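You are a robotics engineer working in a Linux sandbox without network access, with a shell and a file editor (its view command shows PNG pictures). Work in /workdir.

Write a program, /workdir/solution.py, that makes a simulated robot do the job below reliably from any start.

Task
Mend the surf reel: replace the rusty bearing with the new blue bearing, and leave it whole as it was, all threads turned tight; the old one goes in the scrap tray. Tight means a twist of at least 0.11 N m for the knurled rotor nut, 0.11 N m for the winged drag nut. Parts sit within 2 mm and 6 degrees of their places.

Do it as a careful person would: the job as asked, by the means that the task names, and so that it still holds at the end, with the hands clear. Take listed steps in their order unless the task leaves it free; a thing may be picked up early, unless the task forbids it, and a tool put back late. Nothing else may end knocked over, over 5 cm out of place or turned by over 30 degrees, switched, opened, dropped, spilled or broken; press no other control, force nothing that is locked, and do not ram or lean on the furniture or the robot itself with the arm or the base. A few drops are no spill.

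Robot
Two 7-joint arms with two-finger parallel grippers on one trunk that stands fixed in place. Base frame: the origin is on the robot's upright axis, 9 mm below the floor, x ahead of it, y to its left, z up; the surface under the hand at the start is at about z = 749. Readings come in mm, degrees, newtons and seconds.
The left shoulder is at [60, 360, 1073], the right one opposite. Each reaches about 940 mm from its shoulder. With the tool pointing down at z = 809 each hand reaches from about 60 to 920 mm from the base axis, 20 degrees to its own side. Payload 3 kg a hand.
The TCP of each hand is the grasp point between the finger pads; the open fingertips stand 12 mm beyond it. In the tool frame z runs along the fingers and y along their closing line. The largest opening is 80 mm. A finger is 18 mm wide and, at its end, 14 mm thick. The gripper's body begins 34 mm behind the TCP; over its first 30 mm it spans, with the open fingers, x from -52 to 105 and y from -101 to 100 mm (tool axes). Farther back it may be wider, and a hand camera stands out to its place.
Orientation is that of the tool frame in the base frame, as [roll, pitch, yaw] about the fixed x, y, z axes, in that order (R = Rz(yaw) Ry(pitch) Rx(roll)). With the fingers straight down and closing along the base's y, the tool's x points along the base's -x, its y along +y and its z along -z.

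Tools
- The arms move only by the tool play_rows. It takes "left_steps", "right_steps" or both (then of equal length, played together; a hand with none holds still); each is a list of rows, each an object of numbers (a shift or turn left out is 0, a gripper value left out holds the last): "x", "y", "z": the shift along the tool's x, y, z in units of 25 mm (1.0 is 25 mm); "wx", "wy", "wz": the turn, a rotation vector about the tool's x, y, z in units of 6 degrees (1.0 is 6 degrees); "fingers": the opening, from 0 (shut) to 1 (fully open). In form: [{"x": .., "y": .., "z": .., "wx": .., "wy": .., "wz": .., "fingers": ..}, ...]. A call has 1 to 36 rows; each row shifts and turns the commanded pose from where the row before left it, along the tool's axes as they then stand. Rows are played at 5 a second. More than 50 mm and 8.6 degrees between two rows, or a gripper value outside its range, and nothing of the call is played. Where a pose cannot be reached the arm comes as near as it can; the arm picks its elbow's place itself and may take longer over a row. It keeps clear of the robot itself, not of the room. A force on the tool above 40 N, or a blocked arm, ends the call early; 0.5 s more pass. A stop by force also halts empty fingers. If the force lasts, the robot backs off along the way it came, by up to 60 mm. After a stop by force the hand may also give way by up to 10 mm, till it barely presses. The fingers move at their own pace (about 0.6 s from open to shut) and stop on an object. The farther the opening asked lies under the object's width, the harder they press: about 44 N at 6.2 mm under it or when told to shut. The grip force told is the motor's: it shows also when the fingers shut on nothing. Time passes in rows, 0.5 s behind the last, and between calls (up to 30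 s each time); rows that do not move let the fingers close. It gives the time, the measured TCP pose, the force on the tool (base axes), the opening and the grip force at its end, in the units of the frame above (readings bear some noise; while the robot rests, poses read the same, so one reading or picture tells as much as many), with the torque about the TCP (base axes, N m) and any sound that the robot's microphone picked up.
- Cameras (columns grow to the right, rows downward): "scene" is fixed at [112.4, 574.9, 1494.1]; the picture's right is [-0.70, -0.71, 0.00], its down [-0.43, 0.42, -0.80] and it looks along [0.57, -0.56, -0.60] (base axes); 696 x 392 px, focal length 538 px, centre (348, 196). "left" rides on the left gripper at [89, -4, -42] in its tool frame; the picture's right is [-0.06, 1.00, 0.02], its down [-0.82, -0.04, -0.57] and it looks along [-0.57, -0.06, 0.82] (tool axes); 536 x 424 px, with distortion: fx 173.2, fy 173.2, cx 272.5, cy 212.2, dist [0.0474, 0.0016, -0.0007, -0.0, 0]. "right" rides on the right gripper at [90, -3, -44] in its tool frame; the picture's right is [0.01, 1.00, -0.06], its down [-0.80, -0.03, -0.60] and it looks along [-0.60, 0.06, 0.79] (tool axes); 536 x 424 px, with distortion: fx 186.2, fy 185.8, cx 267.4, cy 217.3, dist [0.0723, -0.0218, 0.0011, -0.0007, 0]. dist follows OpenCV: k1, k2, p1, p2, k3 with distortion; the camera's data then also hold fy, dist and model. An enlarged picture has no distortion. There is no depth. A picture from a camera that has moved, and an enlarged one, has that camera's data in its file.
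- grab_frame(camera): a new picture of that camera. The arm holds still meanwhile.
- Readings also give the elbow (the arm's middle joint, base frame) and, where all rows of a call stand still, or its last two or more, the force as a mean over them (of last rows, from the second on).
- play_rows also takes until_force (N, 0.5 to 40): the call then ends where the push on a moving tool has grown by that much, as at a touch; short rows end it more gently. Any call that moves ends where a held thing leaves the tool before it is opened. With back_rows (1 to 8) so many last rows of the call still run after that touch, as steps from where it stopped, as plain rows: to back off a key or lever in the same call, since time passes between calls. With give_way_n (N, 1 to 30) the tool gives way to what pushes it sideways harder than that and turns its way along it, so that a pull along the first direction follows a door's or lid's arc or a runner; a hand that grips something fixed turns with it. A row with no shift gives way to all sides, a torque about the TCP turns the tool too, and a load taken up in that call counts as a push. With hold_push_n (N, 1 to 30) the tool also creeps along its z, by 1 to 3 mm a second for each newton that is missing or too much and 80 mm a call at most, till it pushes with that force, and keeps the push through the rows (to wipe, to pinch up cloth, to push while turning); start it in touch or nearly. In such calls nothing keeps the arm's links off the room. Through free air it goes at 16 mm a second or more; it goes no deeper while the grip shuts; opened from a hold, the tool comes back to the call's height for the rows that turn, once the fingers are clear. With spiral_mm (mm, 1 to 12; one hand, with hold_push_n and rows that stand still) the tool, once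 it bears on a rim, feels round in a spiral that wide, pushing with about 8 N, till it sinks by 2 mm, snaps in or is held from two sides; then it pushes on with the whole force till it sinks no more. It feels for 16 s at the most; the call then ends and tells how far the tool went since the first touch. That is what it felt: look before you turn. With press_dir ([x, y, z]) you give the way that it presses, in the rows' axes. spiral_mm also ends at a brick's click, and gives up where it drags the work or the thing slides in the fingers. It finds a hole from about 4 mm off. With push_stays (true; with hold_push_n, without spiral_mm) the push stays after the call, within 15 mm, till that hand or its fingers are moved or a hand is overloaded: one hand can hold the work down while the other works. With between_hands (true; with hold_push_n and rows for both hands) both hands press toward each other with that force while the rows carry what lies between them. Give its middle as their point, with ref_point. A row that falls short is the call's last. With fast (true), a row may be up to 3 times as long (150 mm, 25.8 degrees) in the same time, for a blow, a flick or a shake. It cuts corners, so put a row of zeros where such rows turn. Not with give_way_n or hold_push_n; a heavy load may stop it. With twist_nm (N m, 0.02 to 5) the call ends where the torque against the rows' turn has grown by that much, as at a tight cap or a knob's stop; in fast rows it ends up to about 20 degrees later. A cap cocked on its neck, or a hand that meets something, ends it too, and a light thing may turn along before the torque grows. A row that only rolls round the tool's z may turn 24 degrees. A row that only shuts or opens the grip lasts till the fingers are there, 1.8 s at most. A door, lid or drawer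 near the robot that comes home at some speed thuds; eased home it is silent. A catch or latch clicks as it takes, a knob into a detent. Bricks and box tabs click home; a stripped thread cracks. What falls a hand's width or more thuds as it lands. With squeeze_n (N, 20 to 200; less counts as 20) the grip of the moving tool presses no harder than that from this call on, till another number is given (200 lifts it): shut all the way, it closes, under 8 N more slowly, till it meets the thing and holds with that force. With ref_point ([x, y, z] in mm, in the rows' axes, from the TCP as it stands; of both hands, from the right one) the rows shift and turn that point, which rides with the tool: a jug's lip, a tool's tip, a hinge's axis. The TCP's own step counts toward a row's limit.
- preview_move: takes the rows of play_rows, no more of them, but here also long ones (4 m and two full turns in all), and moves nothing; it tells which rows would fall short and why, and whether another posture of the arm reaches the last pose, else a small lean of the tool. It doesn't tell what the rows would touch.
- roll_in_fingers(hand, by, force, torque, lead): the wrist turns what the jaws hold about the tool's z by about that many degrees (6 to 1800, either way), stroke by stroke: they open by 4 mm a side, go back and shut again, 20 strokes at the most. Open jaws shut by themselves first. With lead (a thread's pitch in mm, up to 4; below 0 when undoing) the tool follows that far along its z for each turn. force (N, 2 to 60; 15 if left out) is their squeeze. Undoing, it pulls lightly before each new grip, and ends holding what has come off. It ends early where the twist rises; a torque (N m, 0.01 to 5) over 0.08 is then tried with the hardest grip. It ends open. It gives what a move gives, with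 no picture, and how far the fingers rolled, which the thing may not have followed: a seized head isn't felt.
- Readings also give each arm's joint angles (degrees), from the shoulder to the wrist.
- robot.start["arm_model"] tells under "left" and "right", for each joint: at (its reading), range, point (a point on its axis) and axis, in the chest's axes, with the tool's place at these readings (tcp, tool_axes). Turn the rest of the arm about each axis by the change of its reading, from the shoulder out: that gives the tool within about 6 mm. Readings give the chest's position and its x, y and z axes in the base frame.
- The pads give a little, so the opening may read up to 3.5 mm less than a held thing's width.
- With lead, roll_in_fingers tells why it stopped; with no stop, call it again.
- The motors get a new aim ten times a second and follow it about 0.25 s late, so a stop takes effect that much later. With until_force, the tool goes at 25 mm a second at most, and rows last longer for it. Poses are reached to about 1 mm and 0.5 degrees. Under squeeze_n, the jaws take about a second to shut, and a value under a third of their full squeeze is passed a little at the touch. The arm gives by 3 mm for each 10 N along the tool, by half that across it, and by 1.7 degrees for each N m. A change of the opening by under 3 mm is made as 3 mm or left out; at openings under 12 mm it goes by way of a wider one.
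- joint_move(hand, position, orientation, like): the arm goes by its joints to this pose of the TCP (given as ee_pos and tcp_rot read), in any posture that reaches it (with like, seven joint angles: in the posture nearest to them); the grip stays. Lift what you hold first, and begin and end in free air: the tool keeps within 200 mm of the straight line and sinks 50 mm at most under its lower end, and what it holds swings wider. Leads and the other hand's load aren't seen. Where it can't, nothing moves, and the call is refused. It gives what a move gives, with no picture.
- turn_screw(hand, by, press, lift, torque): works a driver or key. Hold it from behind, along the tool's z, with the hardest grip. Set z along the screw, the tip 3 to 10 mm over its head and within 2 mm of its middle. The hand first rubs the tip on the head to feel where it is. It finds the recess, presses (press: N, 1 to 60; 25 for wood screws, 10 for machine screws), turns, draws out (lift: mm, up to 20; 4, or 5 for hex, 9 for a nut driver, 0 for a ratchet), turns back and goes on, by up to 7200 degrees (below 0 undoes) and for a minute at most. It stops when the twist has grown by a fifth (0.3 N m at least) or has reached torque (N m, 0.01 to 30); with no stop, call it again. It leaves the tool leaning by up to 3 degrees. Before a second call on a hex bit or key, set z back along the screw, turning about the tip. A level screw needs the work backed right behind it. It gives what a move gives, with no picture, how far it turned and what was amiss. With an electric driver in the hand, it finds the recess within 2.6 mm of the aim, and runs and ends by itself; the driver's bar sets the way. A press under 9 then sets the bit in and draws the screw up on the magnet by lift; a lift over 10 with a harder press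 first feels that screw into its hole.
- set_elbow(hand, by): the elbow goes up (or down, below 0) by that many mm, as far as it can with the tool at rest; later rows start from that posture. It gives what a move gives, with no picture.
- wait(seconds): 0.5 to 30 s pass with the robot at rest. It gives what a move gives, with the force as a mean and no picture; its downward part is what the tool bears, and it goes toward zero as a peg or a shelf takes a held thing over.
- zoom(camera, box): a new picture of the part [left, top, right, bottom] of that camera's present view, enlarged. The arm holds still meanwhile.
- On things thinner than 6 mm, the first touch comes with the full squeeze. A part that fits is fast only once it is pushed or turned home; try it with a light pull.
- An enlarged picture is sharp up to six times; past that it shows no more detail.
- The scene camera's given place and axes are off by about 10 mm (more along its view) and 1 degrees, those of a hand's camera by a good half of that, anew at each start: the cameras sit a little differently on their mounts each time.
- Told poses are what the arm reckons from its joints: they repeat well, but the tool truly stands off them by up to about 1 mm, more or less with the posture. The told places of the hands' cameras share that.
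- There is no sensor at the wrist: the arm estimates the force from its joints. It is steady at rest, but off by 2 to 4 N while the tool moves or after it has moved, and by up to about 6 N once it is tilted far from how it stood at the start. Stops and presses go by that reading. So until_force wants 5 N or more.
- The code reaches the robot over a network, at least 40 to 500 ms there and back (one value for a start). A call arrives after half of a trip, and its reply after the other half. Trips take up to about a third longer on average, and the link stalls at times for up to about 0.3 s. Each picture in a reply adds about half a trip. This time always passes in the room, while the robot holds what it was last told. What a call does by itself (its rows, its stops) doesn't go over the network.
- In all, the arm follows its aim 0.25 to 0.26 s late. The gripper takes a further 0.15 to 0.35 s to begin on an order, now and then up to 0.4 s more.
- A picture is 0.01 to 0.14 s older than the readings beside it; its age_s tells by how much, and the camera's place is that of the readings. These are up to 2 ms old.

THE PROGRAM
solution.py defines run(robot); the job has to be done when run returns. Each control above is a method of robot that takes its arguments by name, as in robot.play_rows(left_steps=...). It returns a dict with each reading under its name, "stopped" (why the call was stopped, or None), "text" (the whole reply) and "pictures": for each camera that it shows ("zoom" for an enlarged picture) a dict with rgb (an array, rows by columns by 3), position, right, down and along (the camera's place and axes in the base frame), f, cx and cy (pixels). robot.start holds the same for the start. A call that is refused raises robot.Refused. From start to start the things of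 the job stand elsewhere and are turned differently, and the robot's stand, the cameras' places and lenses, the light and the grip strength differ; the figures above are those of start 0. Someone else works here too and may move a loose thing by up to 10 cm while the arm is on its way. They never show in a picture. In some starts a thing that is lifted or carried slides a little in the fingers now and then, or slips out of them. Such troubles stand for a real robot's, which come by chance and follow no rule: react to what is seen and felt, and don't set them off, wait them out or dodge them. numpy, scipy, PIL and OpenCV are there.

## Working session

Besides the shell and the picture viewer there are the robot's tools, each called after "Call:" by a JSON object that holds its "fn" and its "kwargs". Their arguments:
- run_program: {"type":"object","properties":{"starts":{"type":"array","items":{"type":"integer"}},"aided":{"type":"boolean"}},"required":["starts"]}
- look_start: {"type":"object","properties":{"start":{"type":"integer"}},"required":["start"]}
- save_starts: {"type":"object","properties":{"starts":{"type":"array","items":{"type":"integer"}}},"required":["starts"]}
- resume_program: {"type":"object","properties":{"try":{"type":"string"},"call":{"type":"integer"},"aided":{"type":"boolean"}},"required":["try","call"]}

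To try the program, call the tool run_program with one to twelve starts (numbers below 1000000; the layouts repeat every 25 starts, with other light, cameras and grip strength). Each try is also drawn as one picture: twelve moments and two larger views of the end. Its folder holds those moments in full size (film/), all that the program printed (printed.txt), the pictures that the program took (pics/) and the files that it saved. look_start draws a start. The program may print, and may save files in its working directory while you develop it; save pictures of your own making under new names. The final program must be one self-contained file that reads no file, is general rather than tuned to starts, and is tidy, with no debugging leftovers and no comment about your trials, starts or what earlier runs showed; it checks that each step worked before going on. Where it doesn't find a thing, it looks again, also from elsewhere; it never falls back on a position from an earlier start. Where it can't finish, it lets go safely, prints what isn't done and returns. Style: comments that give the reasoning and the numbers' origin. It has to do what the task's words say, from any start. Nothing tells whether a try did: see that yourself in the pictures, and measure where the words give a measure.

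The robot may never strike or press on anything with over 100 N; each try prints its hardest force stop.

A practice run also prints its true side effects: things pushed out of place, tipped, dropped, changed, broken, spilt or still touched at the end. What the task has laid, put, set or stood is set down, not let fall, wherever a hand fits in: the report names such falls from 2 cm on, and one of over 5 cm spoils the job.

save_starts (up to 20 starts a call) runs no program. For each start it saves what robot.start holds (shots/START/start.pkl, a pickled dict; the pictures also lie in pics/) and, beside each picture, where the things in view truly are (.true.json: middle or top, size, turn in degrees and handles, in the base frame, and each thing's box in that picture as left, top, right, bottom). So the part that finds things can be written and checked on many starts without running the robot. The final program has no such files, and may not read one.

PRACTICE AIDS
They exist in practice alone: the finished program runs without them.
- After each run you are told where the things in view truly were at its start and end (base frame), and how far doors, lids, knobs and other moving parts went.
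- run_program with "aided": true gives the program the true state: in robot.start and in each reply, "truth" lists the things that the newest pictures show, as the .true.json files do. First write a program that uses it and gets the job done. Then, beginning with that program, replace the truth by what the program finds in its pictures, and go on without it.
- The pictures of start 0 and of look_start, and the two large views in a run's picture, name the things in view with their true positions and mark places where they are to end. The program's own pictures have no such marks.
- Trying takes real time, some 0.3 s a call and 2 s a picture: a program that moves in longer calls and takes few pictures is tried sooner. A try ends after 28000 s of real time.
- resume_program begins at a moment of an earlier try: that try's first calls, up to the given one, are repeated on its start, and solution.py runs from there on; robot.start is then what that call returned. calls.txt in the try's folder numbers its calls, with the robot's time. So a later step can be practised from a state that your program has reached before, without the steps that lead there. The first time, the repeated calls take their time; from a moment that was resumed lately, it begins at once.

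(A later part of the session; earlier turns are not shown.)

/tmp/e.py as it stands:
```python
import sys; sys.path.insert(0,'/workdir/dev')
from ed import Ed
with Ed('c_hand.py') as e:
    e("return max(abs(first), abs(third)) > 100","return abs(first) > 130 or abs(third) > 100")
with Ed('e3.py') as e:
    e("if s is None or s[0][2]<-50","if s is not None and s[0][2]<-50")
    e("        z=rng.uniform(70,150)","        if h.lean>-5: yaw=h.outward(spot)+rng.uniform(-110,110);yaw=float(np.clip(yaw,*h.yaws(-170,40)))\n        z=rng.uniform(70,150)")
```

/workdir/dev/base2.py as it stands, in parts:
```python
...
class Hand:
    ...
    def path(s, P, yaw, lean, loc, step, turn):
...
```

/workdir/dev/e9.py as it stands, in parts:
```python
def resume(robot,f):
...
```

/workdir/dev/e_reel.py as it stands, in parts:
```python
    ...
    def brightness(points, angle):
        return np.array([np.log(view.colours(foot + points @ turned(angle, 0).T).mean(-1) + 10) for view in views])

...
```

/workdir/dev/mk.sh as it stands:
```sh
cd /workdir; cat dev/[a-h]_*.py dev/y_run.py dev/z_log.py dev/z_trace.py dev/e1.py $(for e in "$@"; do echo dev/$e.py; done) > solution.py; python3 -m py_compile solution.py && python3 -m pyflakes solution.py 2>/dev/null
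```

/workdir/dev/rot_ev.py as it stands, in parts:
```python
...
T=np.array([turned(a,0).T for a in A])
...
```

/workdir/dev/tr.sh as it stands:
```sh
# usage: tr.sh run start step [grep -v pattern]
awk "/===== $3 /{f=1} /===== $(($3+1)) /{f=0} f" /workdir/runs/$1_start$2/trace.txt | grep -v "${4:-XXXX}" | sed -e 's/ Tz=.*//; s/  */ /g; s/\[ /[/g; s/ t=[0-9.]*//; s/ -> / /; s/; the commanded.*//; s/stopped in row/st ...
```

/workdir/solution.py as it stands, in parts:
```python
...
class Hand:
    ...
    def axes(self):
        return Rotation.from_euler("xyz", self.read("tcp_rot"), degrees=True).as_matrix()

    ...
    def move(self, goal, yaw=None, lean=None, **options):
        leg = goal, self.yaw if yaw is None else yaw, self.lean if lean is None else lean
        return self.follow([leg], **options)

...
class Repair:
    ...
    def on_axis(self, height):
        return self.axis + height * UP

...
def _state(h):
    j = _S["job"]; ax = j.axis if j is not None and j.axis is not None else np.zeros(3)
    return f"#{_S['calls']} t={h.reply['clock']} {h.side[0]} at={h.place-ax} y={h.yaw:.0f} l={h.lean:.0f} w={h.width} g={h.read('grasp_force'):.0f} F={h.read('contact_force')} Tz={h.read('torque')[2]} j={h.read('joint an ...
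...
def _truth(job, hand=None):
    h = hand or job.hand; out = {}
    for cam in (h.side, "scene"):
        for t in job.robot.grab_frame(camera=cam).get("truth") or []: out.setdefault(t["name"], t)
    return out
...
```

View /workdir/pics/m.png

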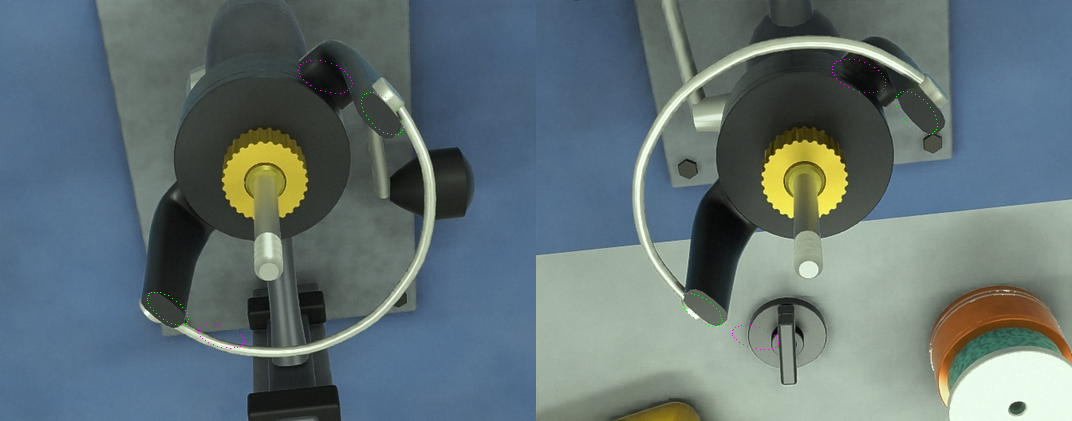

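```bash
cd /workdir; python3 - <<'E'
import sys; sys.path.insert(0,'/workdir/dev'); from ed import Ed
with Ed('e_reel.py') as e:
    e('''        step = brightness(arms + outward, angle) - brightness(arms - outward, angle)
        return np.nansum(np.minimum(np.maximum(step, -0.5 * step), 0.5))
''','''        tops = brightness(arms - outward, angle)
        step = brightness(arms + outward, angle) - tops
        uneven = abs(tops - np.nanmedian(tops))  # the flat tops have one shade, the arms' rounded sides don't
        return np.nansum(np.minimum(np.maximum(step, -0.5 * step), 0.5) - 0.3 * uneven)
''')
E
cat runs/083_start260/printed.txt | tail; sh dev/tr.sh 083 260 15 "spot\|feel\|settle\|move" | head -70; ls runs/083_start260 | grep -v pkl
```

```text
axis [542.   54.9 734.1] slack 1.26 -3.5 left
!! 358.2 07 nut stopped in row 8 (left hand): the held thing left 
wrench .[-91] .[-72] .[-55] .[-37] yaw -146 [ 32.  27.  14. 123. -83.  60. -37.]
!! 828.4 09 retainer stopped in row 17 (left hand): the held thing left
!! 1073.5 12 bearing stopped in row 8 (left hand): the held thing left 
!! 1303.1 15 nut stopped in row 11 (left hand): the held thing left
Couldn't refit and tighten the rotor nut: the rotor nut wasn't found.
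Not done: refit and tighten the rotor nut; turn the rotor back; refit the clicker gear; refit the shim; refit the spool; refit and tighten the drag nut; check the reel; check the scrap tray.
0:32 1:19 2:156 3:33 4:25 5:34 6:32 7:422 8:49 9:42 10:81 11:73 12:170 13:49 14:54
===== 15 refit and tighten the rotor nut
 travel 0 True #624 l at=[-179.9 -9. 189.6] y=0 l=0 w=16.2 F=[-0.2 0.1 0.7]
 TRUTH None surf reel rotor [-160.6 -139.9 28.3] [8.4 0.1 112.3] -93.0 0
 roll -180 True #627 l at=[-180.2 -9.6 190. ] y=-180 l=0 w=16.2 F=[0.2 0.2 0.2]
 sight rotor nut 0.75 #629 l at=[-179.9 -9.6 190.2] y=-180 l=0 w=16.2 F=[-0.3 -0.5 0.5]
 travel 0.0 0.0 27 True #633 l at=[-179.4 -10.4 8.5] y=0 l=0 w=27.2 F=[-0.4 -0.9 0.1]
 grip 19.1 200 True #637 l at=[-178.7 -10.2 -0.3] y=0 l=0 w=19.4 F=[0.4 -0.1 -0.3]
 pick rotor nut 0.0 True #637 l at=[-179. -10.2 0. ] y=0 l=0 w=19.4 F=[0.4 -0.1 -0.3]
 fetch rotor nut None #638 l at=[-179. -9.2 12.6] y=0 l=0 w=19.4 F=[0.3 0.4 0.5]
 | heard: thud
 | stop 11 (left hand): the held thing left the tool
 | heard: thud
 travel -48.5 0.0 27 True #643 l at=[-0. 0.2 122. ] y=-48 l=0 w=26.9 F=[1.4 0.1 -1. ]
 grip 19.1 200 False #646 l at=[-0.4 0.5 112.4] y=-48 l=0 w=5.8 F=[-1.3 -0.8 0. ]
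 pick rotor nut -48.5 False #647 l at=[0.5 0.3 112.5] y=-48 l=0 w=26.8 F=[0.2 0. -0.6]
 travel 0 True #648 l at=[-178.6 -8.9 189.6] y=0 l=0 w=26.8 F=[0.3 -0.7 -0.9]
 TRUTH None knurled rotor nut [-179.6 -9.9 6.3] [-354.6 -58.9 -681.7] 20.0 0
 roll -180 True #651 l at=[-178.8 -10.1 189.8] y=-180 l=0 w=26.8 F=[0.2 -1.1 -0.1]
 sight rotor nut 0.0 #653 l at=[-178.9 -9.6 190.6] y=-180 l=0 w=26.8 F=[-0.4 -1.9 0.3]
 travel 0.0 True #654 l at=[-139.6 8.6 349.9] y=0 l=0 w=26.8 F=[-1.1 -1.1 0.3]
 travel 0 True #657 l at=[-239.3 15. 260.6] y=0 l=0 w=26.8 F=[-1.5 -0.6 1.6]
 travel 0 True #660 l at=[-89.5 6.1 259.9] y=0 l=0 w=26.8 F=[-0.2 -0.7 -0.4]
 travel 0 True #663 l at=[-248.8 -134.2 259.7] y=0 l=0 w=26.8 F=[0. 0. 0.6]
 unwind 1005.7 None #668 l at=[81.3 254.1 438.5] y=0 l=0 w=26.8 F=[-0.1 -2. -0.4]
 travel 0 True #670 l at=[-98.3 -144.2 257.7] y=0 l=0 w=26.8 F=[-0.7 0.1 0.7]
 travel 0 True #673 l at=[-86.1 -114. 190.1] y=0 l=0 w=26.8 F=[-1. -0.8 0.6]
 roll -180 True #676 l at=[-86.1 -114. 190.1] y=-180 l=0 w=26.8 F=[0.4 -0.3 1.4]
 sight rotor nut 0.25 #678 l at=[-86.2 -114.3 189.8] y=-180 l=0 w=26.8 F=[-0.3 -0.2 -0.8]
 travel -180 True #679 l at=[-72.2 -192.6 189.5] y=-180 l=0 w=26.8 F=[-0.1 -1.7 1.7]
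 TRUTH None brass drive gear None [-206.6 -551.9 5.3] -66.0 0
 TRUTH None white spacer sleeve None [62.4 -562.9 8.3] -127.0 0
 roll 180 True #682 l at=[-72.1 -192.6 190.2] y=0 l=0 w=26.8 F=[1.6 -0.4 -1.2]
 sight rotor nut 0.26 #684 l at=[-72.1 -192.7 190.4] y=0 l=0 w=26.8 F=[0.4 -0.5 -1.6]
 travel 0 True #685 l at=[-216.3 155.5 259.3] y=0 l=0 w=26.8 F=[-0.7 -1.9 -0.3]
 travel 0 True #688 l at=[-82.1 154.9 259.6] y=0 l=0 w=26.8 F=[0.2 -0.6 1.5]
 travel 0 True #691 l at=[59.7 -3.1 259.5] y=0 l=0 w=26.8 F=[0.6 0.3 -0.2]
 travel 0 True #694 l at=[-28.5 -105.9 189.7] y=0 l=0 w=26.8 F=[-0.5 -0.3 -1.9]
 roll -180 True #697 l at=[-28.4 -106.1 190.1] y=-180 l=0 w=26.8 F=[-1.3 -0.5 0.1]
 sight rotor nut 0.22 #699 l at=[-28.8 -106.8 190.2] y=-180 l=0 w=26.8 F=[-0.5 -1.4 0.1]
 travel 0 True #700 l at=[50.3 -152.8 259.8] y=0 l=0 w=26.8 F=[1.2 -0.6 0.1]
 travel 0 True #703 l at=[-15.8 -181.9 189.5] y=0 l=0 w=26.8 F=[-1.7 0. -0.1]
 roll -180 True #706 l at=[-16.3 -181.6 190.4] y=-180 l=0 w=26.8 F=[-0.9 -0.4 -0.7]
 sight rotor nut 0.24 #708 l at=[-16.3 -182. 189.9] y=-180 l=0 w=26.8 F=[-0.2 0.7 -0.3]
 travel 0 True #709 l at=[-257.4 -284.7 260. ] y=0 l=0 w=26.8 F=[-1.1 0.9 0. ]
 travel 0 True #712 l at=[-108.3 -293.8 260.5] y=0 l=0 w=26.8 F=[-2.5 -2.3 -0.9]
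 TRUTH None red sealed bearing None [-20.6 -607.9 5.3] -128.0 0
 travel 0 True #715 l at=[-71.6 -189.6 189.7] y=0 l=0 w=26.8 F=[-0.3 -1.1 -0.2]
 roll -180 True #718 l at=[-72. -189.7 190. ] y=-180 l=0 w=26.8 F=[-0.5 -1. 0.6]
 sight rotor nut 0.26 #720 l at=[-71.9 -189.5 189.9] y=-180 l=0 w=26.8 F=[0.7 -1.4 -1.8]
 travel 0 True #721 l at=[68.7 146.6 259.9] y=0 l=0 w=26.8 F=[-1.3 -1.4 0.3]
 TRUTH None scrap tray None [-50.6 -147.9 4.3] -81.0 None
 travel 0 True #725 l at=[-174.9 315.7 258.4] y=0 l=0 w=26.8 F=[-0.2 -1. -0.2]
 travel -90 True #728 l at=[-241.1 14.8 260.7] y=-90 l=0 w=26.8 F=[0.1 0. -0.5]
 travel -90 True #732 l at=[-91.2 6. 260.5] y=-90 l=0 w=26.8 F=[-1.3 0.7 0.5]
 travel -90 True #735 l at=[-248.8 -135.6 260.5] y=-90 l=0 w=26.8 F=[-1.3 0. -1.6]
 travel -90 True #738 l at=[-98.7 -144.8 260.1] y=-90 l=0 w=26.8 F=[-0.4 -1.2 -0.7]
 travel -90 True #741 l at=[-215. 155.1 259.4] y=-90 l=0 w=26.8 F=[0.3 -0.6 0.3]
 travel -90 True #744 l at=[-80. 154.8 260.4] y=-90 l=0 w=26.8 F=[-0.2 -0.3 0.4]
 travel -90 True #747 l at=[60.1 -3.7 260. ] y=-90 l=0 w=26.8 F=[0.2 -0.5 -0.8]
 travel -90 True #750 l at=[50.8 -154.2 260.5] y=-90 l=0 w=26.8 F=[-1.4 0.2 0. ]
 travel -180 True #753 l at=[-12.7 -182. 190.6] y=-180 l=0 w=26.8 F=[-0.2 -0.2 0.2]
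 roll 180 True #756 l at=[-11.7 -182.4 190.9] y=0 l=0 w=26.8 F=[-1.8 -0.4 -1.5]
 sight rotor nut 0.24 #758 l at=[-11.9 -182.3 190.6] y=0 l=0 w=26.8 F=[-1.4 -0.9 -1.5]
 travel 0 True #759 l at=[-28.9 -106. 190. ] y=0 l=0 w=26.8 F=[0.5 -0.1 -0.7]
 roll -180 True #762 l at=[-29. -106.5 190.5] y=-180 l=0 w=26.8 F=[-0.3 -2.2 -0.2]
 sight rotor nut 0.22 #764 l at=[-28.8 -106.3 190.6] y=-180 l=0 w=26.8 F=[-1.1 -1.5 0.3]
 travel -90 True #765 l at=[-257.5 -285.4 260.5] y=-90 l=0 w=26.8 F=[-1.1 -0.1 0.2]
 travel -90 True #768 l at=[-107.4 -294.5 260.9] y=-90 l=0 w=26.8 F=[-0.4 0.6 0.7]
 travel -180 True #771 l at=[-72.2 -194.4 190.1] y=-180 l=0 w=26.8 F=[-1.3 -1.3 0.6]
 roll 180 True #774 l at=[-71.8 -194.9 190.4] y=0 l=0 w=26.8 F=[0.4 -0.5 0.3]
calls.txt
film
film.png
pics
printed.txt
solution.py
state01.pk
state02.pk
state03.pk
state04.pk
state05.pk
state06.pk
state07.pk
state08.pk
state09.pk
state10.pk
state11.pk
state12.pk
state13.pk
state14.pk
state15.pk
trace.txt
```

```bash
cd /workdir; for r in runs/068_start* runs/082_start* runs/083_start*; do [ -d $r ] && echo "$(basename $r) slips: $(grep 'thing lef' $r/printed.txt | awk '{printf "%s ",$3}') | $(grep "Couldn't" $r/printed.txt)"; done
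```

```text
068_start150 slips:  | 
068_start151 slips:  | 
068_start152 slips:  | 
068_start153 slips:  | 
068_start154 slips:  | 
068_start155 slips:  | 
068_start156 slips:  | 
068_start157 slips:  | 
068_start158 slips: 11 12  | 
068_start159 slips:  | 
068_start160 slips:  | 
068_start161 slips:  | Couldn't refit and tighten the rotor nut: the rotor nut doesn't get tight.
082_start211 slips: 07  | 
082_start225 slips: 05 11  | 
082_start226 slips: 07  | 
082_start227 slips: 07 10 17  | 
082_start228 slips: 07 15 15  | 
082_start229 slips: 07 18  | 
082_start230 slips: 07  | 
082_start231 slips: 07  | 
082_start232 slips:  | Couldn't find the reel: the reel wasn't found.
082_start233 slips: 07  | 
082_start234 slips: 07  | Couldn't refit and tighten the rotor nut: the rotor nut can't be gripped.
082_start235 slips: 07  | 
083_start161 slips: 07  | 
083_start232 slips:  | 
083_start234 slips: 07  | 
083_start250 slips: 07  | 
083_start251 slips: 07 07  | Couldn't refit and tighten the rotor nut: the rotor nut can't be gripped.
083_start252 slips: 07 12 14  | Couldn't refit and tighten the rotor nut: the rotor can't be turned.
083_start253 slips: 07 13  | 
083_start254 slips: 07 15  | 
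083_start255 slips:  | 
083_start256 slips:  | 
083_start258 slips: 07  | 
083_start260 slips: 07 09 12 15  | Couldn't refit and tighten the rotor nut: the rotor nut wasn't found.
```

View /workdir/runs/083_start260/film.png

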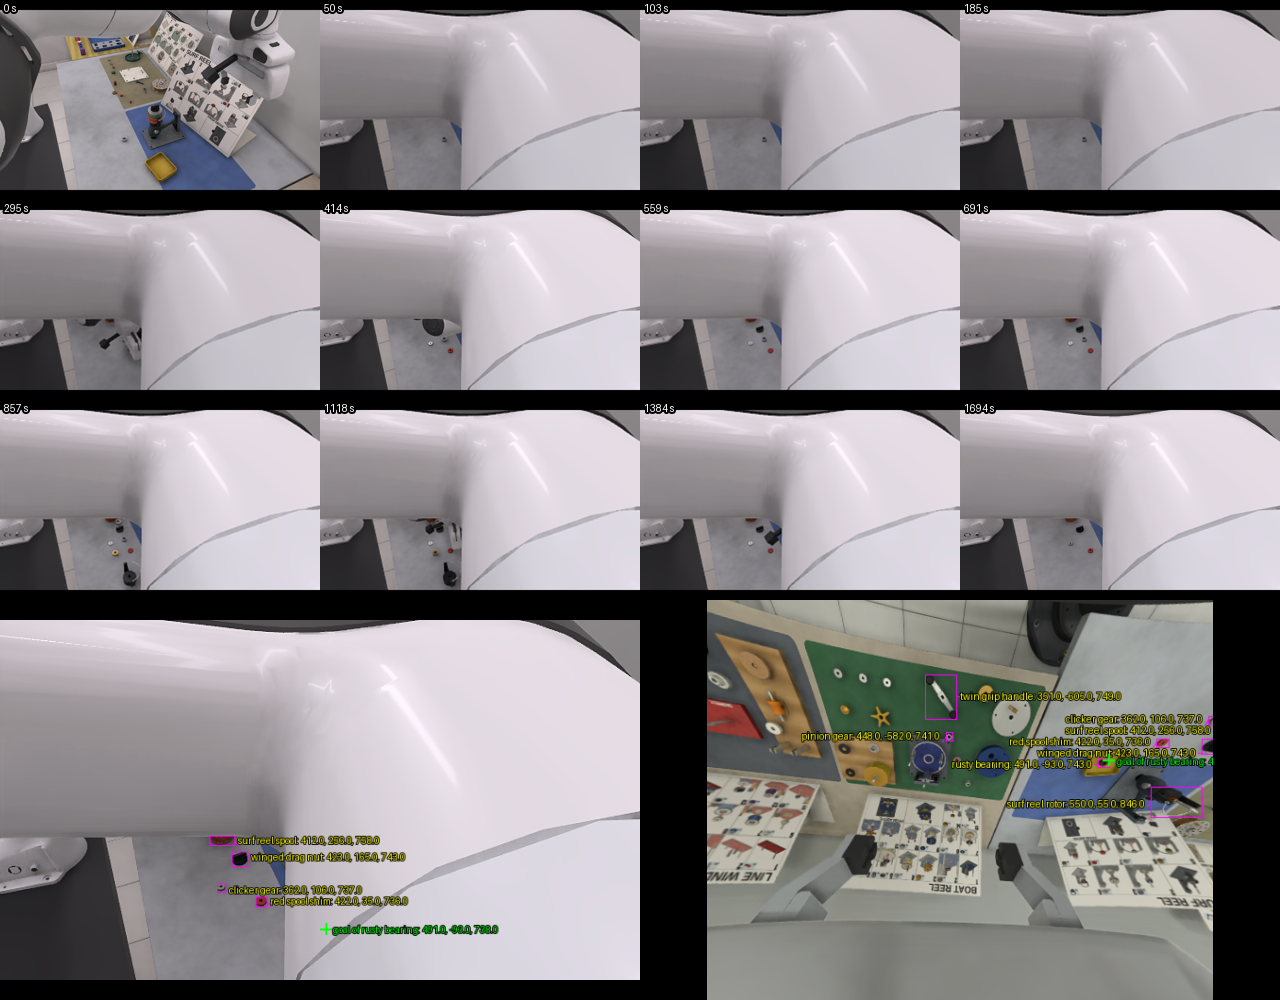

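```bash
cd /workdir; sh dev/tr.sh 083 250 7 "spot\|feel\|settle" | head -60; cat runs/083_start25[01]/printed.txt; grep -h wrench runs/083*/printed.txt
```

```text
===== 7 take off the rotor nut
 travel 0.0 True #195 l at=[-140.2 -2. 350.5] y=0 l=0 w=23.9 F=[-0.9 1.7 -2.5]
 TRUTH None clicker gear [0.2 -0.6 123.9] [-179.8 -71.6 2.9] 2.0 0
 travel 0 True #198 l at=[0.7 -0.1 268.7] y=0 l=0 w=23.9 F=[-1.8 0. -1.6]
 roll -180 True #201 l at=[-0. 0.7 268.1] y=-180 l=0 w=23.9 F=[-0.6 2. -3.3]
 move 1.0 0.0 True #206 l at=[-0.2 0. 98.4] y=1 l=0 w=16.0 F=[-1. 1.5 -0.7]
 travel 1.0 0.0 16 True #206 l at=[-0.2 0. 98.4] y=1 l=0 w=16.0 F=[-1. 1.5 -0.7]
 move 1.0 0.0 True #207 l at=[0.3 -0.3 84.3] y=1 l=0 w=16.0 F=[-2.2 -0.6 -0.1]
 grip 7 20 True #208 l at=[0.3 -0.3 84.2] y=1 l=0 w=7.2 F=[-2. -0.5 -0.1]
 pick rotor 1.0 20 True #208 l at=[0. -0.3 84. ] y=1 l=0 w=7.2 F=[-2. -0.5 -0.1]
 | stop 8 (left hand): the held thing left the tool
 travel 0 True #211 l at=[0.4 -0.1 268.3] y=0 l=0 w=16.0 F=[-3.4 1.2 -2.1]
 roll -180 True #214 l at=[0.6 0.1 268.1] y=-180 l=0 w=16.0 F=[-0.6 0.7 -3.4]
 move 1.0 0.0 True #219 l at=[0.1 -0.3 97.9] y=1 l=0 w=16.0 F=[-0.6 1.2 -0.5]
 travel 1.0 0.0 16 True #219 l at=[0.1 -0.3 97.9] y=1 l=0 w=16.0 F=[-0.6 1.2 -0.5]
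 move 1.0 0.0 True #220 l at=[0.1 -0.1 83.9] y=1 l=0 w=16.0 F=[0.3 1.3 0.1]
 grip 7 20 True #221 l at=[0.2 -0.1 83.8] y=1 l=0 w=7.2 F=[0.4 1.2 0.2]
 pick rotor 1.0 20 True #221 l at=[0. -0.1 84. ] y=1 l=0 w=7.2 F=[0.4 1.2 0.2]
 move 32.9 True #222 l at=[-0.4 -0.2 84. ] y=33 l=0 w=7.2 F=[0.3 0.6 -1.5]
 travel 0 True #224 l at=[0.1 0. 267. ] y=0 l=0 w=16.3 F=[-0.4 1.1 -1.5]
 TRUTH None surf reel rotor [8.2 -0.6 111.9] [7.2 3.4 111.9] -58.0 0
 roll -180 True #227 l at=[-0.2 -0.2 267.2] y=-180 l=0 w=16.3 F=[-0.5 2.1 -1.2]
 move -148.5 -55 True #232 l at=[0.3 0. 144.9] y=-148 l=-55 w=25.3 F=[-0.3 1.9 0.9]
 travel -148.5 -55 25 True #232 l at=[0.3 0. 144.9] y=-148 l=-55 w=25.3 F=[-0.3 1.9 0.9]
 move -148.5 -55 True #233 l at=[0.5 -0.2 114.5] y=-148 l=-55 w=25.3 F=[1.1 -0.5 -1.1]
 grip 19.1 True #235 l at=[-0.1 -0.1 112.3] y=-158 l=-55 w=19.6 F=[0.1 -0.1 -1.5]
 move -139.5 -55 True #236 l at=[-0.2 -0.5 112.2] y=-140 l=-55 w=19.0 F=[-0.7 1. -2.2]
 grip 19.1 True #241 l at=[0.3 -0.2 111.6] y=-158 l=-55 w=19.4 F=[1.5 1.2 -0.3]
 move -139.5 -55 True #242 l at=[-0.4 -0.5 112.1] y=-140 l=-55 w=19.2 F=[-1.6 -1.3 -1.4]
 grip 19.1 True #247 l at=[0.4 -0.2 112.1] y=-158 l=-55 w=19.6 F=[1.5 -1.2 -1.4]
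 move -139.5 -55 True #248 l at=[-0.2 -0.4 112.5] y=-140 l=-55 w=19.2 F=[0.1 -0.5 -1.9]
 grip 19.1 True #253 l at=[-0.2 -0.2 111.9] y=-158 l=-55 w=19.4 F=[1.2 1. 0.8]
 move -139.5 -55 True #254 l at=[-0.4 -0.5 112.1] y=-140 l=-55 w=19.2 F=[-0.3 -1. -0.4]
 travel -180 True #258 l at=[-0.2 0.4 267.4] y=-180 l=0 w=25.1 F=[0.8 0.3 -0.2]
 roll 180 True #261 l at=[-0.1 -0. 267.8] y=0 l=0 w=25.1 F=[0.7 0.7 -2.8]
 move 32.5 0.0 True #266 l at=[-0.2 -0.2 97.9] y=32 l=0 w=16.1 F=[1.5 -0.2 -0.2]
 travel 32.5 0.0 16 True #266 l at=[-0.2 -0.2 97.9] y=32 l=0 w=16.1 F=[1.5 -0.2 -0.2]
 move 32.5 0.0 True #267 l at=[-0. -0.5 84.2] y=32 l=0 w=16.1 F=[1.4 1.1 -1.3]
 grip 7 20 True #268 l at=[-0.1 -0.3 84. ] y=32 l=0 w=7.2 F=[1.5 1.2 -1.3]
 pick rotor 32.5 20 True #268 l at=[0.1 -0.2 84. ] y=32 l=0 w=7.2 F=[1.5 1.2 -1.3]
 move 1.0 True #269 l at=[-0.1 -0.4 83.8] y=1 l=0 w=7.2 F=[-1.4 1.9 -1.1]
 travel 0 True #271 l at=[-0.2 -0.8 267.9] y=0 l=0 w=16.3 F=[0.4 1.9 -1.7]
 TRUTH None surf reel rotor [7.2 3.4 111.9] [8.2 -0.6 111.9] -89.0 0
 roll -180 True #274 l at=[0.1 -0. 267.8] y=-180 l=0 w=16.3 F=[-1.1 1.6 -1.1]
 move -89.0 25 True #279 l at=[0.4 -0.1 145. ] y=-89 l=25 w=25.3 F=[0.5 2. -1. ]
 travel -89.0 25 25 True #279 l at=[0.4 -0.1 145. ] y=-89 l=25 w=25.3 F=[0.5 2. -1. ]
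 move -89.0 25 True #280 l at=[0.6 0. 118.6] y=-89 l=25 w=25.3 F=[-0.2 2. -2. ]
 grip 19.1 True #282 l at=[0.1 -0.1 115.7] y=-133 l=25 w=18.8 F=[-0.3 2.4 -0.7]
 move -45.0 25 True #283 l at=[-0.3 0.5 115.8] y=-45 l=25 w=19.2 F=[-0.1 1.1 -1.2]
 grip 19.1 True #286 l at=[0.2 0. 115.8] y=-133 l=25 w=19.4 F=[0.3 3. -0.9]
 move -45.0 25 True #287 l at=[0. 0.2 116. ] y=-45 l=25 w=19.2 F=[1.7 0.8 -1. ]
 grip 19.1 True #290 l at=[0.3 0.3 116.3] y=-133 l=25 w=19.4 F=[1. 2.4 0. ]
 move -45.0 25 True #291 l at=[-0.1 0.2 116.3] y=-45 l=25 w=19.4 F=[-2.5 1.9 -1.7]
 grip 19.1 True #294 l at=[0.5 -0.1 115.8] y=-133 l=25 w=19.2 F=[1.4 0.3 -1.2]
 move -45.0 25 True #295 l at=[-0.2 0.1 116. ] y=-45 l=25 w=19.2 F=[0.2 -0.7 -2.1]
 grip 19.1 True #298 l at=[0.3 0.2 115.9] y=-133 l=25 w=19.4 F=[1.6 0.8 -2.2]
 move -45.0 25 True #299 l at=[0.2 0.3 116.2] y=-45 l=25 w=19.4 F=[-0.6 0.7 -0.7]
 grip 19.1 True #302 l at=[0.1 0.1 116.4] y=-133 l=25 w=19.4 F=[-0.3 1.9 1.4]
 move -45.0 25 True #303 l at=[0.2 0.1 116.7] y=-45 l=25 w=19.4 F=[0.5 -0.8 0.2]
 grip 19.1 True #306 l at=[0.1 -0.1 115.9] y=-133 l=25 w=19.6 F=[0.6 1.3 -2.7]
axis [598.7  84.4 749.3] slack 0.00 1.0 left
!! 355.7 07 nut stopped in row 8 (left hand): the held thing left 
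wrench .[-89] .[-88] .[-88] .[-88] yaw -140 [ 38.  28.   1. 117. -76.  56. -42.]
wrench *1[59] .[59] *2[59] *18[59] *9[61] *6[61] .[61] .[61] .[61] yaw -158 [   6.   28.   31.  124. -102.   56.  -42.]
The reel is mended.
0:30 1:18 2:165 3:33 4:23 5:30 6:31 7:394 8:47 9:39 10:79 11:72 12:73 13:44 14:67 15:401 16:28 17:36 18:42 19:51 20:167 21:18 22:10
axis [621.6  60.7 740.3] slack 0.64 -3.0 left
!! 405.4 07 nut stopped in row 9 (left hand): the held thing left 
wrench .[-92] .[-91] .[-90] .[-90] yaw -140 [ 45.  33.  -6. 111. -72.  54. -45.]
!! 804.2 07 nut stopped in row 17 (left hand): the held thing left
Couldn't refit and tighten the rotor nut: the rotor nut can't be gripped.
Not done: refit and tighten the rotor nut; turn the rotor back; refit the clicker gear; refit the shim; refit the spool; refit and tighten the drag nut; check the reel; check the scrap tray.
0:34 1:20 2:195 3:33 4:22 5:37 6:34 7:441 8:54 9:40 10:88 11:80 12:80 13:47 14:61
wrench .[-82] .[-82] .[-77] .[-77] yaw -128 [ 10.  52.  23.  81. -83.  70. -57.]
wrench *5[80] .[79] .[79] *9[79] .[79] *9[79] .[79] .[79] .[79] yaw -147 [  4.  46.  23.  93. -96.  53. -58.]
wrench .[-84] .[-83] .[-82] .[-81] yaw 150 [ 26.  48.   2.  86. -83.  45. -60.]
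wrench *1[82] *6[83] *1[83] *15[82] *13[83] *0[83] .[82] .[82] .[82] yaw 134 [ 12.  59.  30.  74. -90.  74. -59.]
wrench .[-84] .[-68] .[-50] .[-31] yaw 152 [ 15.  46.  16.  92. -94.  50. -57.]
wrench *1[109] *8[109] *1[109] *1[109] .[109] *6[109] .[109] .[109] .[109] yaw 134 [  7.  57.  36.  81. -94.  76. -56.]
wrench .[-89] .[-88] .[-88] .[-88] yaw -140 [ 38.  28.   1. 117. -76.  56. -42.]
wrench *1[59] .[59] *2[59] *18[59] *9[61] *6[61] .[61] .[61] .[61] yaw -158 [   6.   28.   31.  124. -102.   56.  -42.]
wrench .[-92] .[-91] .[-90] .[-90] yaw -140 [ 45.  33.  -6. 111. -72.  54. -45.]
wrench .[-86] .[-71] .[-53] .[-34] yaw 148 [  -0.   47.   33.   98. -102.   61.  -54.]
wrench .[-86] .[-68] .[-51] .[-33] yaw -140 [ 36.  38.   3. 102. -74.  58. -48.]
wrench .[161] *7[161] *1[163] *6[161] *5[161] *3[162] .[161] .[161] .[161] yaw -158 [   7.   39.   32.  111. -104.   58.  -47.]
wrench .[-72] .[-54] .[-37] .[-19] yaw -127 [ 11.  51.  21.  85. -83.  69. -54.]
wrench *1[154] *0[154] *0[154] *0[154] *0[154] *1[155] .[154] .[154] .[154] yaw -150 [  8.  43.  16.  97. -99.  47. -54.]
wrench .[-84] .[-66] .[-49] .[-31] yaw -142 [ 32.  30.  14. 116. -79.  62. -41.]
wrench *9[163] *1[163] *0[163] *4[163] *16[163] *1[163] .[163] .[163] .[163] yaw -162 [  15.   27.   26.  124. -102.   54.  -40.]
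wrench .[-75] .[-58] .[-41] .[-25] yaw -149 [ 41.  28.   9. 119. -79.  60. -39.]
wrench .[139] *0[139] .[139] .[139] *4[139] .[139] .[139] .[139] .[139] yaw -168 [  -3.   36.   52.  128. -110.   67.  -42.]
wrench .[-87] .[-70] .[-53] .[-35] yaw -144 [  3.  50.  49. 103. -99.  82. -47.]
wrench *1[130] *7[130] .[130] *4[130] *4[130] .[130] .[130] .[130] .[130] yaw -162 [  16.   36.   26.  112. -102.   54.  -47.]
wrench .[-91] .[-72] .[-55] .[-37] yaw -146 [ 32.  27.  14. 123. -83.  60. -37.]
```

```bash
cd /workdir; sh dev/tr.sh 083 251 15 "spot\|feel\|settle" | tail -32; cat dev/coll3.py; cat dev/e9.py
```

```text
 grip 19.1 True #673 l at=[0. 0.1 115.4] y=-49 l=25 w=19.2 F=[-0.5 -0.8 -0.3]
 move -137.0 25 True #674 l at=[-0.1 -0.7 115.1] y=-137 l=25 w=19.2 F=[-0.5 -3.3 -0.1]
 grip 19.1 True #677 l at=[0.2 -0.5 115.6] y=-49 l=25 w=19.2 F=[-0.7 -0.5 -0.2]
 move -137.0 25 True #678 l at=[-0.1 -0.6 115.4] y=-137 l=25 w=19.2 F=[-0.9 -3.7 -0.1]
 grip 19.1 True #681 l at=[-0.6 0.4 115.4] y=-49 l=25 w=19.2 F=[-0.8 0.4 -0.5]
 move -137.0 25 True #682 l at=[0.1 -0.2 115.3] y=-137 l=25 w=19.2 F=[-3.3 -1.9 0. ]
 grip 19.1 True #685 l at=[-0.3 0.3 115.7] y=-49 l=25 w=19.2 F=[-1. -1.1 -0.6]
 move -137.0 25 True #686 l at=[0.2 -0.1 115.2] y=-137 l=25 w=19.2 F=[-4.2 -1.3 0.7]
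 grip 19.1 True #689 l at=[-0.2 0. 115.5] y=-49 l=25 w=19.2 F=[-2.6 -0.3 0.1]
 move -137.0 25 True #690 l at=[-0.5 -0.2 115.1] y=-137 l=25 w=19.2 F=[-2.8 -3.6 0.4]
 grip 19.1 True #693 l at=[-0.3 0.1 115.6] y=-49 l=25 w=19.2 F=[-2.9 0.2 -0.7]
 move -137.0 25 True #694 l at=[-0.3 -0.1 115.1] y=-137 l=25 w=19.2 F=[-3.5 -0.8 0.4]
 grip 19.1 True #697 l at=[-0. -0.1 115.5] y=-49 l=25 w=19.2 F=[-0.7 0.3 0.5]
 move -137.0 25 True #698 l at=[-0.4 -0.4 115.1] y=-137 l=25 w=19.2 F=[-3. -2.2 -0.9]
 grip 19.1 True #701 l at=[-0.1 -0.3 115.6] y=-49 l=25 w=19.2 F=[-1.7 -0.5 -1. ]
 move -137.0 25 True #702 l at=[-0.4 -0.5 115.1] y=-137 l=25 w=19.2 F=[-1.3 -2.2 -0.9]
 grip 19.1 True #705 l at=[-0.2 -0.4 116. ] y=-49 l=25 w=19.2 F=[-2.3 -1.2 0.4]
 move -137.0 25 True #706 l at=[-0.4 -0.6 115.5] y=-137 l=25 w=19.2 F=[-3. -3. 0.7]
 grip 19.1 True #709 l at=[-0.3 -0.1 116.3] y=-49 l=25 w=19.2 F=[-0.8 -0.6 -1.2]
 move -137.0 25 True #710 l at=[-0. -0.3 115.5] y=-137 l=25 w=19.2 F=[-1.8 -2.8 -0.4]
 grip 19.1 True #713 l at=[-0. -0.2 116.2] y=-49 l=25 w=19.2 F=[-0.8 -1.3 -0.8]
 move -137.0 25 True #714 l at=[0.8 0.4 115.7] y=-137 l=25 w=19.2 F=[1.1 1.2 -0.6]
 grip 19.1 True #717 l at=[0. -0.6 115.9] y=-49 l=25 w=19.2 F=[-3.1 -1.3 -0.2]
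 move -137.0 25 True #718 l at=[4.2 3.9 120.8] y=-137 l=25 w=5.2 F=[4.9 6. 11.5]
 grip 19.1 True #721 l at=[-0.1 0.1 116.1] y=-49 l=25 w=19.2 F=[-1.4 -0.5 -1.5]
 move -137.0 25 True #722 l at=[4. 3.4 121.4] y=-137 l=25 w=5.6 F=[1.2 6.3 10.9]
 grip 19.1 True #725 l at=[-0.3 -0. 115.9] y=-49 l=25 w=19.2 F=[-1.2 -1.5 -0.6]
 move -137.0 25 True #726 l at=[3.8 3.2 121.2] y=-137 l=25 w=5.6 F=[3.5 5.9 11.9]
 grip 19.1 True #729 l at=[-0.3 -0.1 115.7] y=-49 l=25 w=19.2 F=[-2.5 -0.8 -0.7]
 move -137.0 25 True #730 l at=[3.2 2.9 121.2] y=-137 l=25 w=5.6 F=[3. 5.7 11.5]
 move -137.0 25 True #733 l at=[-0.1 0.2 229.3] y=-137 l=25 w=32.5 F=[-0.8 0.7 -0.1]
 move 0.0 0.0 True #734 l at=[-242. 519.2 438.4] y=0 l=0 w=32.5 F=[-0.2 -1.3 -0.1]
exec(open('/workdir/dev/lib.py').read())
import re
NAMES={'drag nut':'winged drag nut','spool':'surf reel spool','shim':'red spool shim','clicker gear':'clicker gear','rotor nut':'knurled rotor nut','rotor':'surf reel rotor','retainer':'bearing retainer','rusty bearing':'rusty bearing','blue bearing':'blue bearing'}
out=[]
for d in sorted(glob.glob('/workdir/runs/06[2-4]_*')):
    V=[]
    if not glob.glob(d+'/state*.pk'): continue
    for f in sorted(glob.glob(d+'/v*.pkl')):
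        x=pickle.load(open(f,'rb'));x['file']=f;del x['picture'];V.append(x)
    ax=pickle.load(open(sorted(glob.glob(d+'/state*.pk'))[-1],'rb'))['job']['axis']
    white={}
    for x in V:
        if x['kind']=='zoom' and x['side'] not in white and abs(x['target'][2]-ax[2])<3: white[x['side']]=np.median(load(x['file'])['view'].rgb,(0,1))
    byc={x['clock']:i for i,x in enumerate(V)};seen=[]
    for l in open(d+'/trace.txt'):
        m=re.match(r'\s*sight (.*?) (0\.\d+) -> ([\d.e-]+) .*? t=([\d.]+)',l)
        if not m or float(m[3])<.17: continue
        i=byc[float(m[4])];a,b=V[i-1],V[i];g=at_height(b['target'],ax[2])
        if any(n==m[1] and np.linalg.norm(g-q)<6 for n,q in seen): continue
        seen.append((m[1],g))
        ts=[t for x in V[max(i-3,0):i+2] for t in x['truth'] or [] if t['name']==NAMES[m[1]] and np.linalg.norm(np.array(t['centre'])[:2]-g[:2])<35]
        out.append(dict(n=m[1],fs=[a['file'],b['file']],guess=g,white=white[b['side']],t=ts[-1] if ts else None,rel=g-ax,s=d[-11:]))
pickle.dump(out,open('/workdir/dev/cases2.pk','wb'));print(len(out),sum(c['t'] is None for c in out))

def resume(robot,f):
    S=_pk.load(open(f,'rb'));robot.start['pictures']={}
    now=dict(robot.start)
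    for side,fix,yaw,lean,point,pose,pic in S['hands']:
        robot.start['pictures'][side]={**pic,'rgb':np.zeros((424,536,3))}
    job=_S['job']=Repair(_Robot(robot));H={h.side:h for h in job.hands};job.hands=[]
    for side,fix,yaw,lean,point,pose,pic in S['hands']:
        h=H[side];h.reply=now;h.fix,h.first_pose=fix,pose;job.hands.append(h)
        robot.start.update({side+'_ee_pos':list(pose[0]),side+'_tcp_rot':[180,0,180],side+'_joint angles':[10,-3,5,104,0,79,15]})
    vars(job).update(S['job']);job.hand=job.hands[0]
    for a,v in S['parts'].items(): vars(getattr(job,a)).update(v)
    job.rotor.grip=job.by_arm(job.hand.sign)
    job.bench=b=Bench(job.hands,job.axis,S['facing'],[getattr(job,a) for a in S['parts']]);b.tray=S['tray']
    b.use(job.hand);b.survey()
    return job
def run(robot):
    job=resume(robot,'/workdir/runs/079_start211/state14.pk')
    job.rotor.place=job.axis+(110,-50,0);_FROM[:]=14,15
    print(job.work());job.leave()
```

```bash
cd /workdir; for s in 232 255 256 252 253 161; do echo == $s; sh dev/tr.sh 083 $s 7 "spot\|feel\|settle\|travel\|roll" | grep -A3 "pick rotor -\?[0-9]" | grep -v "^--" | head -8; done; sed -n 205,212p runs/083_start250/calls.txt | cut -c1-400; grep -n "left the tool" -B1 -A1 runs/083_start250/trace.txt | cut -c1-300
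```

```text
== 232
 pick rotor 5.0 20 True #189 r at=[-0. 0.1 84. ] y=5 l=0 w=7.2 F=[1.4 -0.7 1.1]
 move -38.8 True #190 r at=[0.8 0.3 85.2] y=-39 l=0 w=6.0 F=[1.4 -0.9 2.3]
 TRUTH None surf reel rotor [8.3 0.5 111.5] [7.3 -4.5 111.5] -115.0 0
 move -25.0 0.0 True #200 r at=[0.1 0.2 97.5] y=-25 l=0 w=16.0 F=[0.6 0.8 2.2]
 pick rotor -25.0 20 True #204 r at=[-0. -0.1 84. ] y=-25 l=0 w=7.2 F=[0.3 -1.6 -1. ]
 move -38.8 True #205 r at=[0.5 -0.4 84. ] y=-39 l=0 w=7.2 F=[3. -1.7 -1.1]
 move 141.5 -55 True #215 r at=[0.3 0.6 145.6] y=142 l=-55 w=25.2 F=[1.7 -1.1 -0.9]
 move True #216 r at=[-0.3 -0.9 145.2] y=142 l=-55 w=25.2 F=[1.4 -2.2 -0.8]
== 255
 pick rotor 1.0 20 True #198 l at=[-0. 0.1 84. ] y=1 l=0 w=7.5 F=[2. 1.2 2.2]
 move 28.4 True #199 l at=[6.5 -0.5 85.5] y=28 l=0 w=7.5 F=[13. -2.9 1.9]
 move 3.0 0.0 True #209 l at=[0.4 -0.6 97.7] y=3 l=0 w=16.3 F=[1.1 0.3 1.3]
 move True #210 l at=[-0.4 0.4 98.2] y=3 l=0 w=16.3 F=[1.1 0. 0.2]
 pick rotor 3.0 20 True #212 l at=[0. -0.1 84. ] y=3 l=0 w=7.5 F=[1.8 -0.9 0.3]
 move 28.4 True #213 l at=[-0.3 0.6 84.1] y=28 l=0 w=7.5 F=[2.4 0.3 0.1]
 TRUTH None surf reel rotor [8. -0.4 111.4] [7. 3.6 111.4] -62.0 0
 move -151.5 -55 True #223 l at=[-0.1 -0.6 145.8] y=-152 l=-55 w=25.3 F=[2.5 1.1 -1. ]
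== 256
 pick rotor -1.5 20 True #190 l at=[0. 0.2 84. ] y=-2 l=0 w=7.4 F=[-1.6 -1.6 0.4]
 move 22.8 True #191 l at=[-0.1 -0.6 84.8] y=23 l=0 w=6.2 F=[0.9 -4.5 0.9]
 TRUTH None surf reel rotor [8.6 -0.8 113.2] [8.6 1.2 113.2] -81.0 0
 move 9.5 0.0 True #201 l at=[-0.1 0.2 97.9] y=10 l=0 w=16.1 F=[-0.3 -2.3 -1. ]
 pick rotor 9.5 20 True #203 l at=[0. -0.1 84. ] y=10 l=0 w=7.3 F=[0. -1.1 -0.6]
 move 22.8 True #204 l at=[-0.3 0.4 83.9] y=23 l=0 w=7.3 F=[0.8 -0.7 -0.8]
 TRUTH None surf reel rotor [8.6 1.2 113.2] [7.6 3.2 113.2] -68.0 0
 move -158.0 -55 True #214 l at=[-0.5 0.3 145. ] y=-158 l=-55 w=25.3 F=[0.4 -1. -1.4]
== 252
 pick rotor -1.0 20 True #191 r at=[-0. -0. 84.] y=-1 l=0 w=7.3 F=[0.6 0.5 -0.1]
 move -40.5 True #192 r at=[0.4 0.7 84.8] y=-40 l=0 w=4.9 F=[3.4 1. 0.7]
 TRUTH None surf reel rotor [8.7 -0.4 111.5] [7.7 -2.4 111.5] -109.0 0
 move -18.5 0.0 True #202 r at=[-0.3 0.9 98.2] y=-18 l=0 w=16.0 F=[-0.5 -0.3 -0.2]
 pick rotor -18.5 20 True #205 r at=[-0.2 -0.7 84. ] y=-18 l=0 w=7.4 F=[0.7 0.8 -0.2]
 move -40.5 True #206 r at=[-0.8 -0.4 84.1] y=-40 l=0 w=7.3 F=[1.3 -0.7 -0.5]
 TRUTH None surf reel rotor [7.7 -2.4 111.5] [5.7 -5.4 111.5] -131.0 0
 move 139.0 -55 True #216 r at=[-0.2 -0.2 145.2] y=139 l=-55 w=25.3 F=[-1.4 0.2 -0.9]
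== 253
 pick rotor -5.0 20 True #201 l at=[0. 0.2 84. ] y=-5 l=0 w=7.4 F=[0.1 -0.2 0.8]
 | stop 10 (left hand): the held thing left the tool
 move -5.0 0.0 True #212 l at=[-0.4 -0.7 97.8] y=-5 l=0 w=16.0 F=[0. -0.6 0.3]
 move True #213 l at=[0. 0.8 97.9] y=-5 l=0 w=16.0 F=[-0.9 -1.2 0.2]
 pick rotor -5.0 20 True #216 l at=[-0. -0.1 84. ] y=-5 l=0 w=7.4 F=[1.1 -0.1 0.3]
 move 32.1 True #217 l at=[-0.7 -0.2 84.2] y=32 l=0 w=7.0 F=[0.1 -1.3 -1.9]
 TRUTH None surf reel rotor [8.7 -1. 111.4] [6.7 4. 111.4] -58.0 0
 move -148.5 -55 True #227 l at=[0.7 -0.2 144.8] y=-148 l=-55 w=25.3 F=[0.4 -1. 0. ]
== 161
 pick rotor 4.0 20 True #193 l at=[0. -0. 84.] y=4 l=0 w=7.3 F=[1.8 -1.2 0.9]
 | stop 9 (left hand): the held thing left the tool
 move 4.0 0.0 True #204 l at=[0. 0.1 97.7] y=4 l=0 w=16.0 F=[1.2 0.5 1.1]
 move 4.0 0.0 True #205 l at=[-0.1 0.1 84. ] y=4 l=0 w=16.0 F=[0.9 -1.3 1. ]
 pick rotor 4.0 20 True #206 l at=[-0. 0.2 84. ] y=4 l=0 w=7.3 F=[1.1 -1.7 1. ]
 move 44.2 True #207 l at=[-0.3 -0.3 83.8] y=44 l=0 w=7.3 F=[1.4 1.1 -0.8]
 TRUTH None surf reel rotor [8.2 0.9 111.1] [5.2 5.9 111.1] -46.0 0
 move -136.5 -55 True #217 l at=[-0.2 0.1 144.8] y=-136 l=-55 w=25.2 F=[0.3 -0.1 -1. ]
205 346.5 s play_rows
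206 350.9 s play_rows
207 352.2 s play_rows
208 353.6 s play_rows
209 355.7 s play_rows
210 356.7 s play_rows
211 358.9 s play_rows
212 359.8 s play_rows
229-  pick rotor 1.0 20 -> True #208 t=353.6 l at=[ 0.  -0.3 84. ] y=1 l=0 w=7.2 g=25 F=[-2.  -0.5 -0.1] Tz=0.17 j=[ 5. 19. 21. 27.] err=[ 0.2 -0.3  0.1] nud=[ 0.5 -0.5  0.1]
230:      | stopped in row 8 (left hand): the held thing left the tool; the commanded pose is now the measured one
231-  travel 0 -> True #211 t=358.9 l at=[  0.4  -0.1 268.3] y=0 l=0 w=16.0 g=0 F=[-3.4  1.2 -2.1] Tz=0.06 j=[ 5. 22. 12. 28.] err=[ 0.4 -0.1  0.3] nud=[0. 0. 0.]
```

```bash
cd /workdir; cp solution.py dev/old/solution_083.py; mkdir -p dev/old/v5; cp dev/[a-h]_*.py dev/old/v5/; sed -n '/^def resume/,/^    return job/p' dev/e9.py | sed 's/    b.use(job.hand);b.survey()/    if look: b.use(job.hand);b.survey()/; s/def resume(robot,f)/def resume(robot,f,look=True)/' > dev/res.py
cat > dev/e11.py <<'E'
def run(robot):
    job=resume(robot,'/workdir/runs/083_start250/state07.pk',False)
    h=job.hand;h.point=h.axes.T@(job.on_axis(84)-h.tcp);y=h.yaw
    print(_state(h))
    robot.wait(seconds=4)
    for k in range(1,13):
        h.move(h.aim,y+2.5*k);t=_truth(job) if k%3==0 else {}
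        print(_state(h)[:140],[v['yaw'] for n,v in t.items() if n=='surf reel rotor'])
E
sh dev/mk.sh res e11; for s in 250 253 255 161; do for k in 3 5 6 8 9; do sh dev/tr.sh 083 $s $k "spot\|feel\|settle" | grep "False" | sed "s/^/$s $k/"; done; done
```

```text
250 3 move 0.0 0.0 False #146 l at=[-138.9 130.2 0. ] y=0 l=0 w=54.0 F=[-1.1 2.3 -0.6]
250 9 move -139.8 -35 False #427 l at=[-200.1 39.3 0.1] y=-140 l=-35 w=31.9 F=[0.8 1.5 -2.3]
253 6 move 0.0 0.0 False #181 l at=[-169.7 109.6 0.3] y=0 l=0 w=13.8 F=[2.3 -1. -1.5]
253 6 move 0.0 0.0 False #183 l at=[-169.8 109.5 0.2] y=0 l=0 w=13.8 F=[2. -1.5 -0.9]
255 3 move 0.0 0.0 False #131 l at=[-139.6 -49.2 0. ] y=0 l=0 w=53.9 F=[1.1 -0.6 2.1]
255 5 move 0.0 0.0 False #167 l at=[-119.9 109.4 -0.4] y=0 l=0 w=20.5 F=[1.2 0. 0.9]
```

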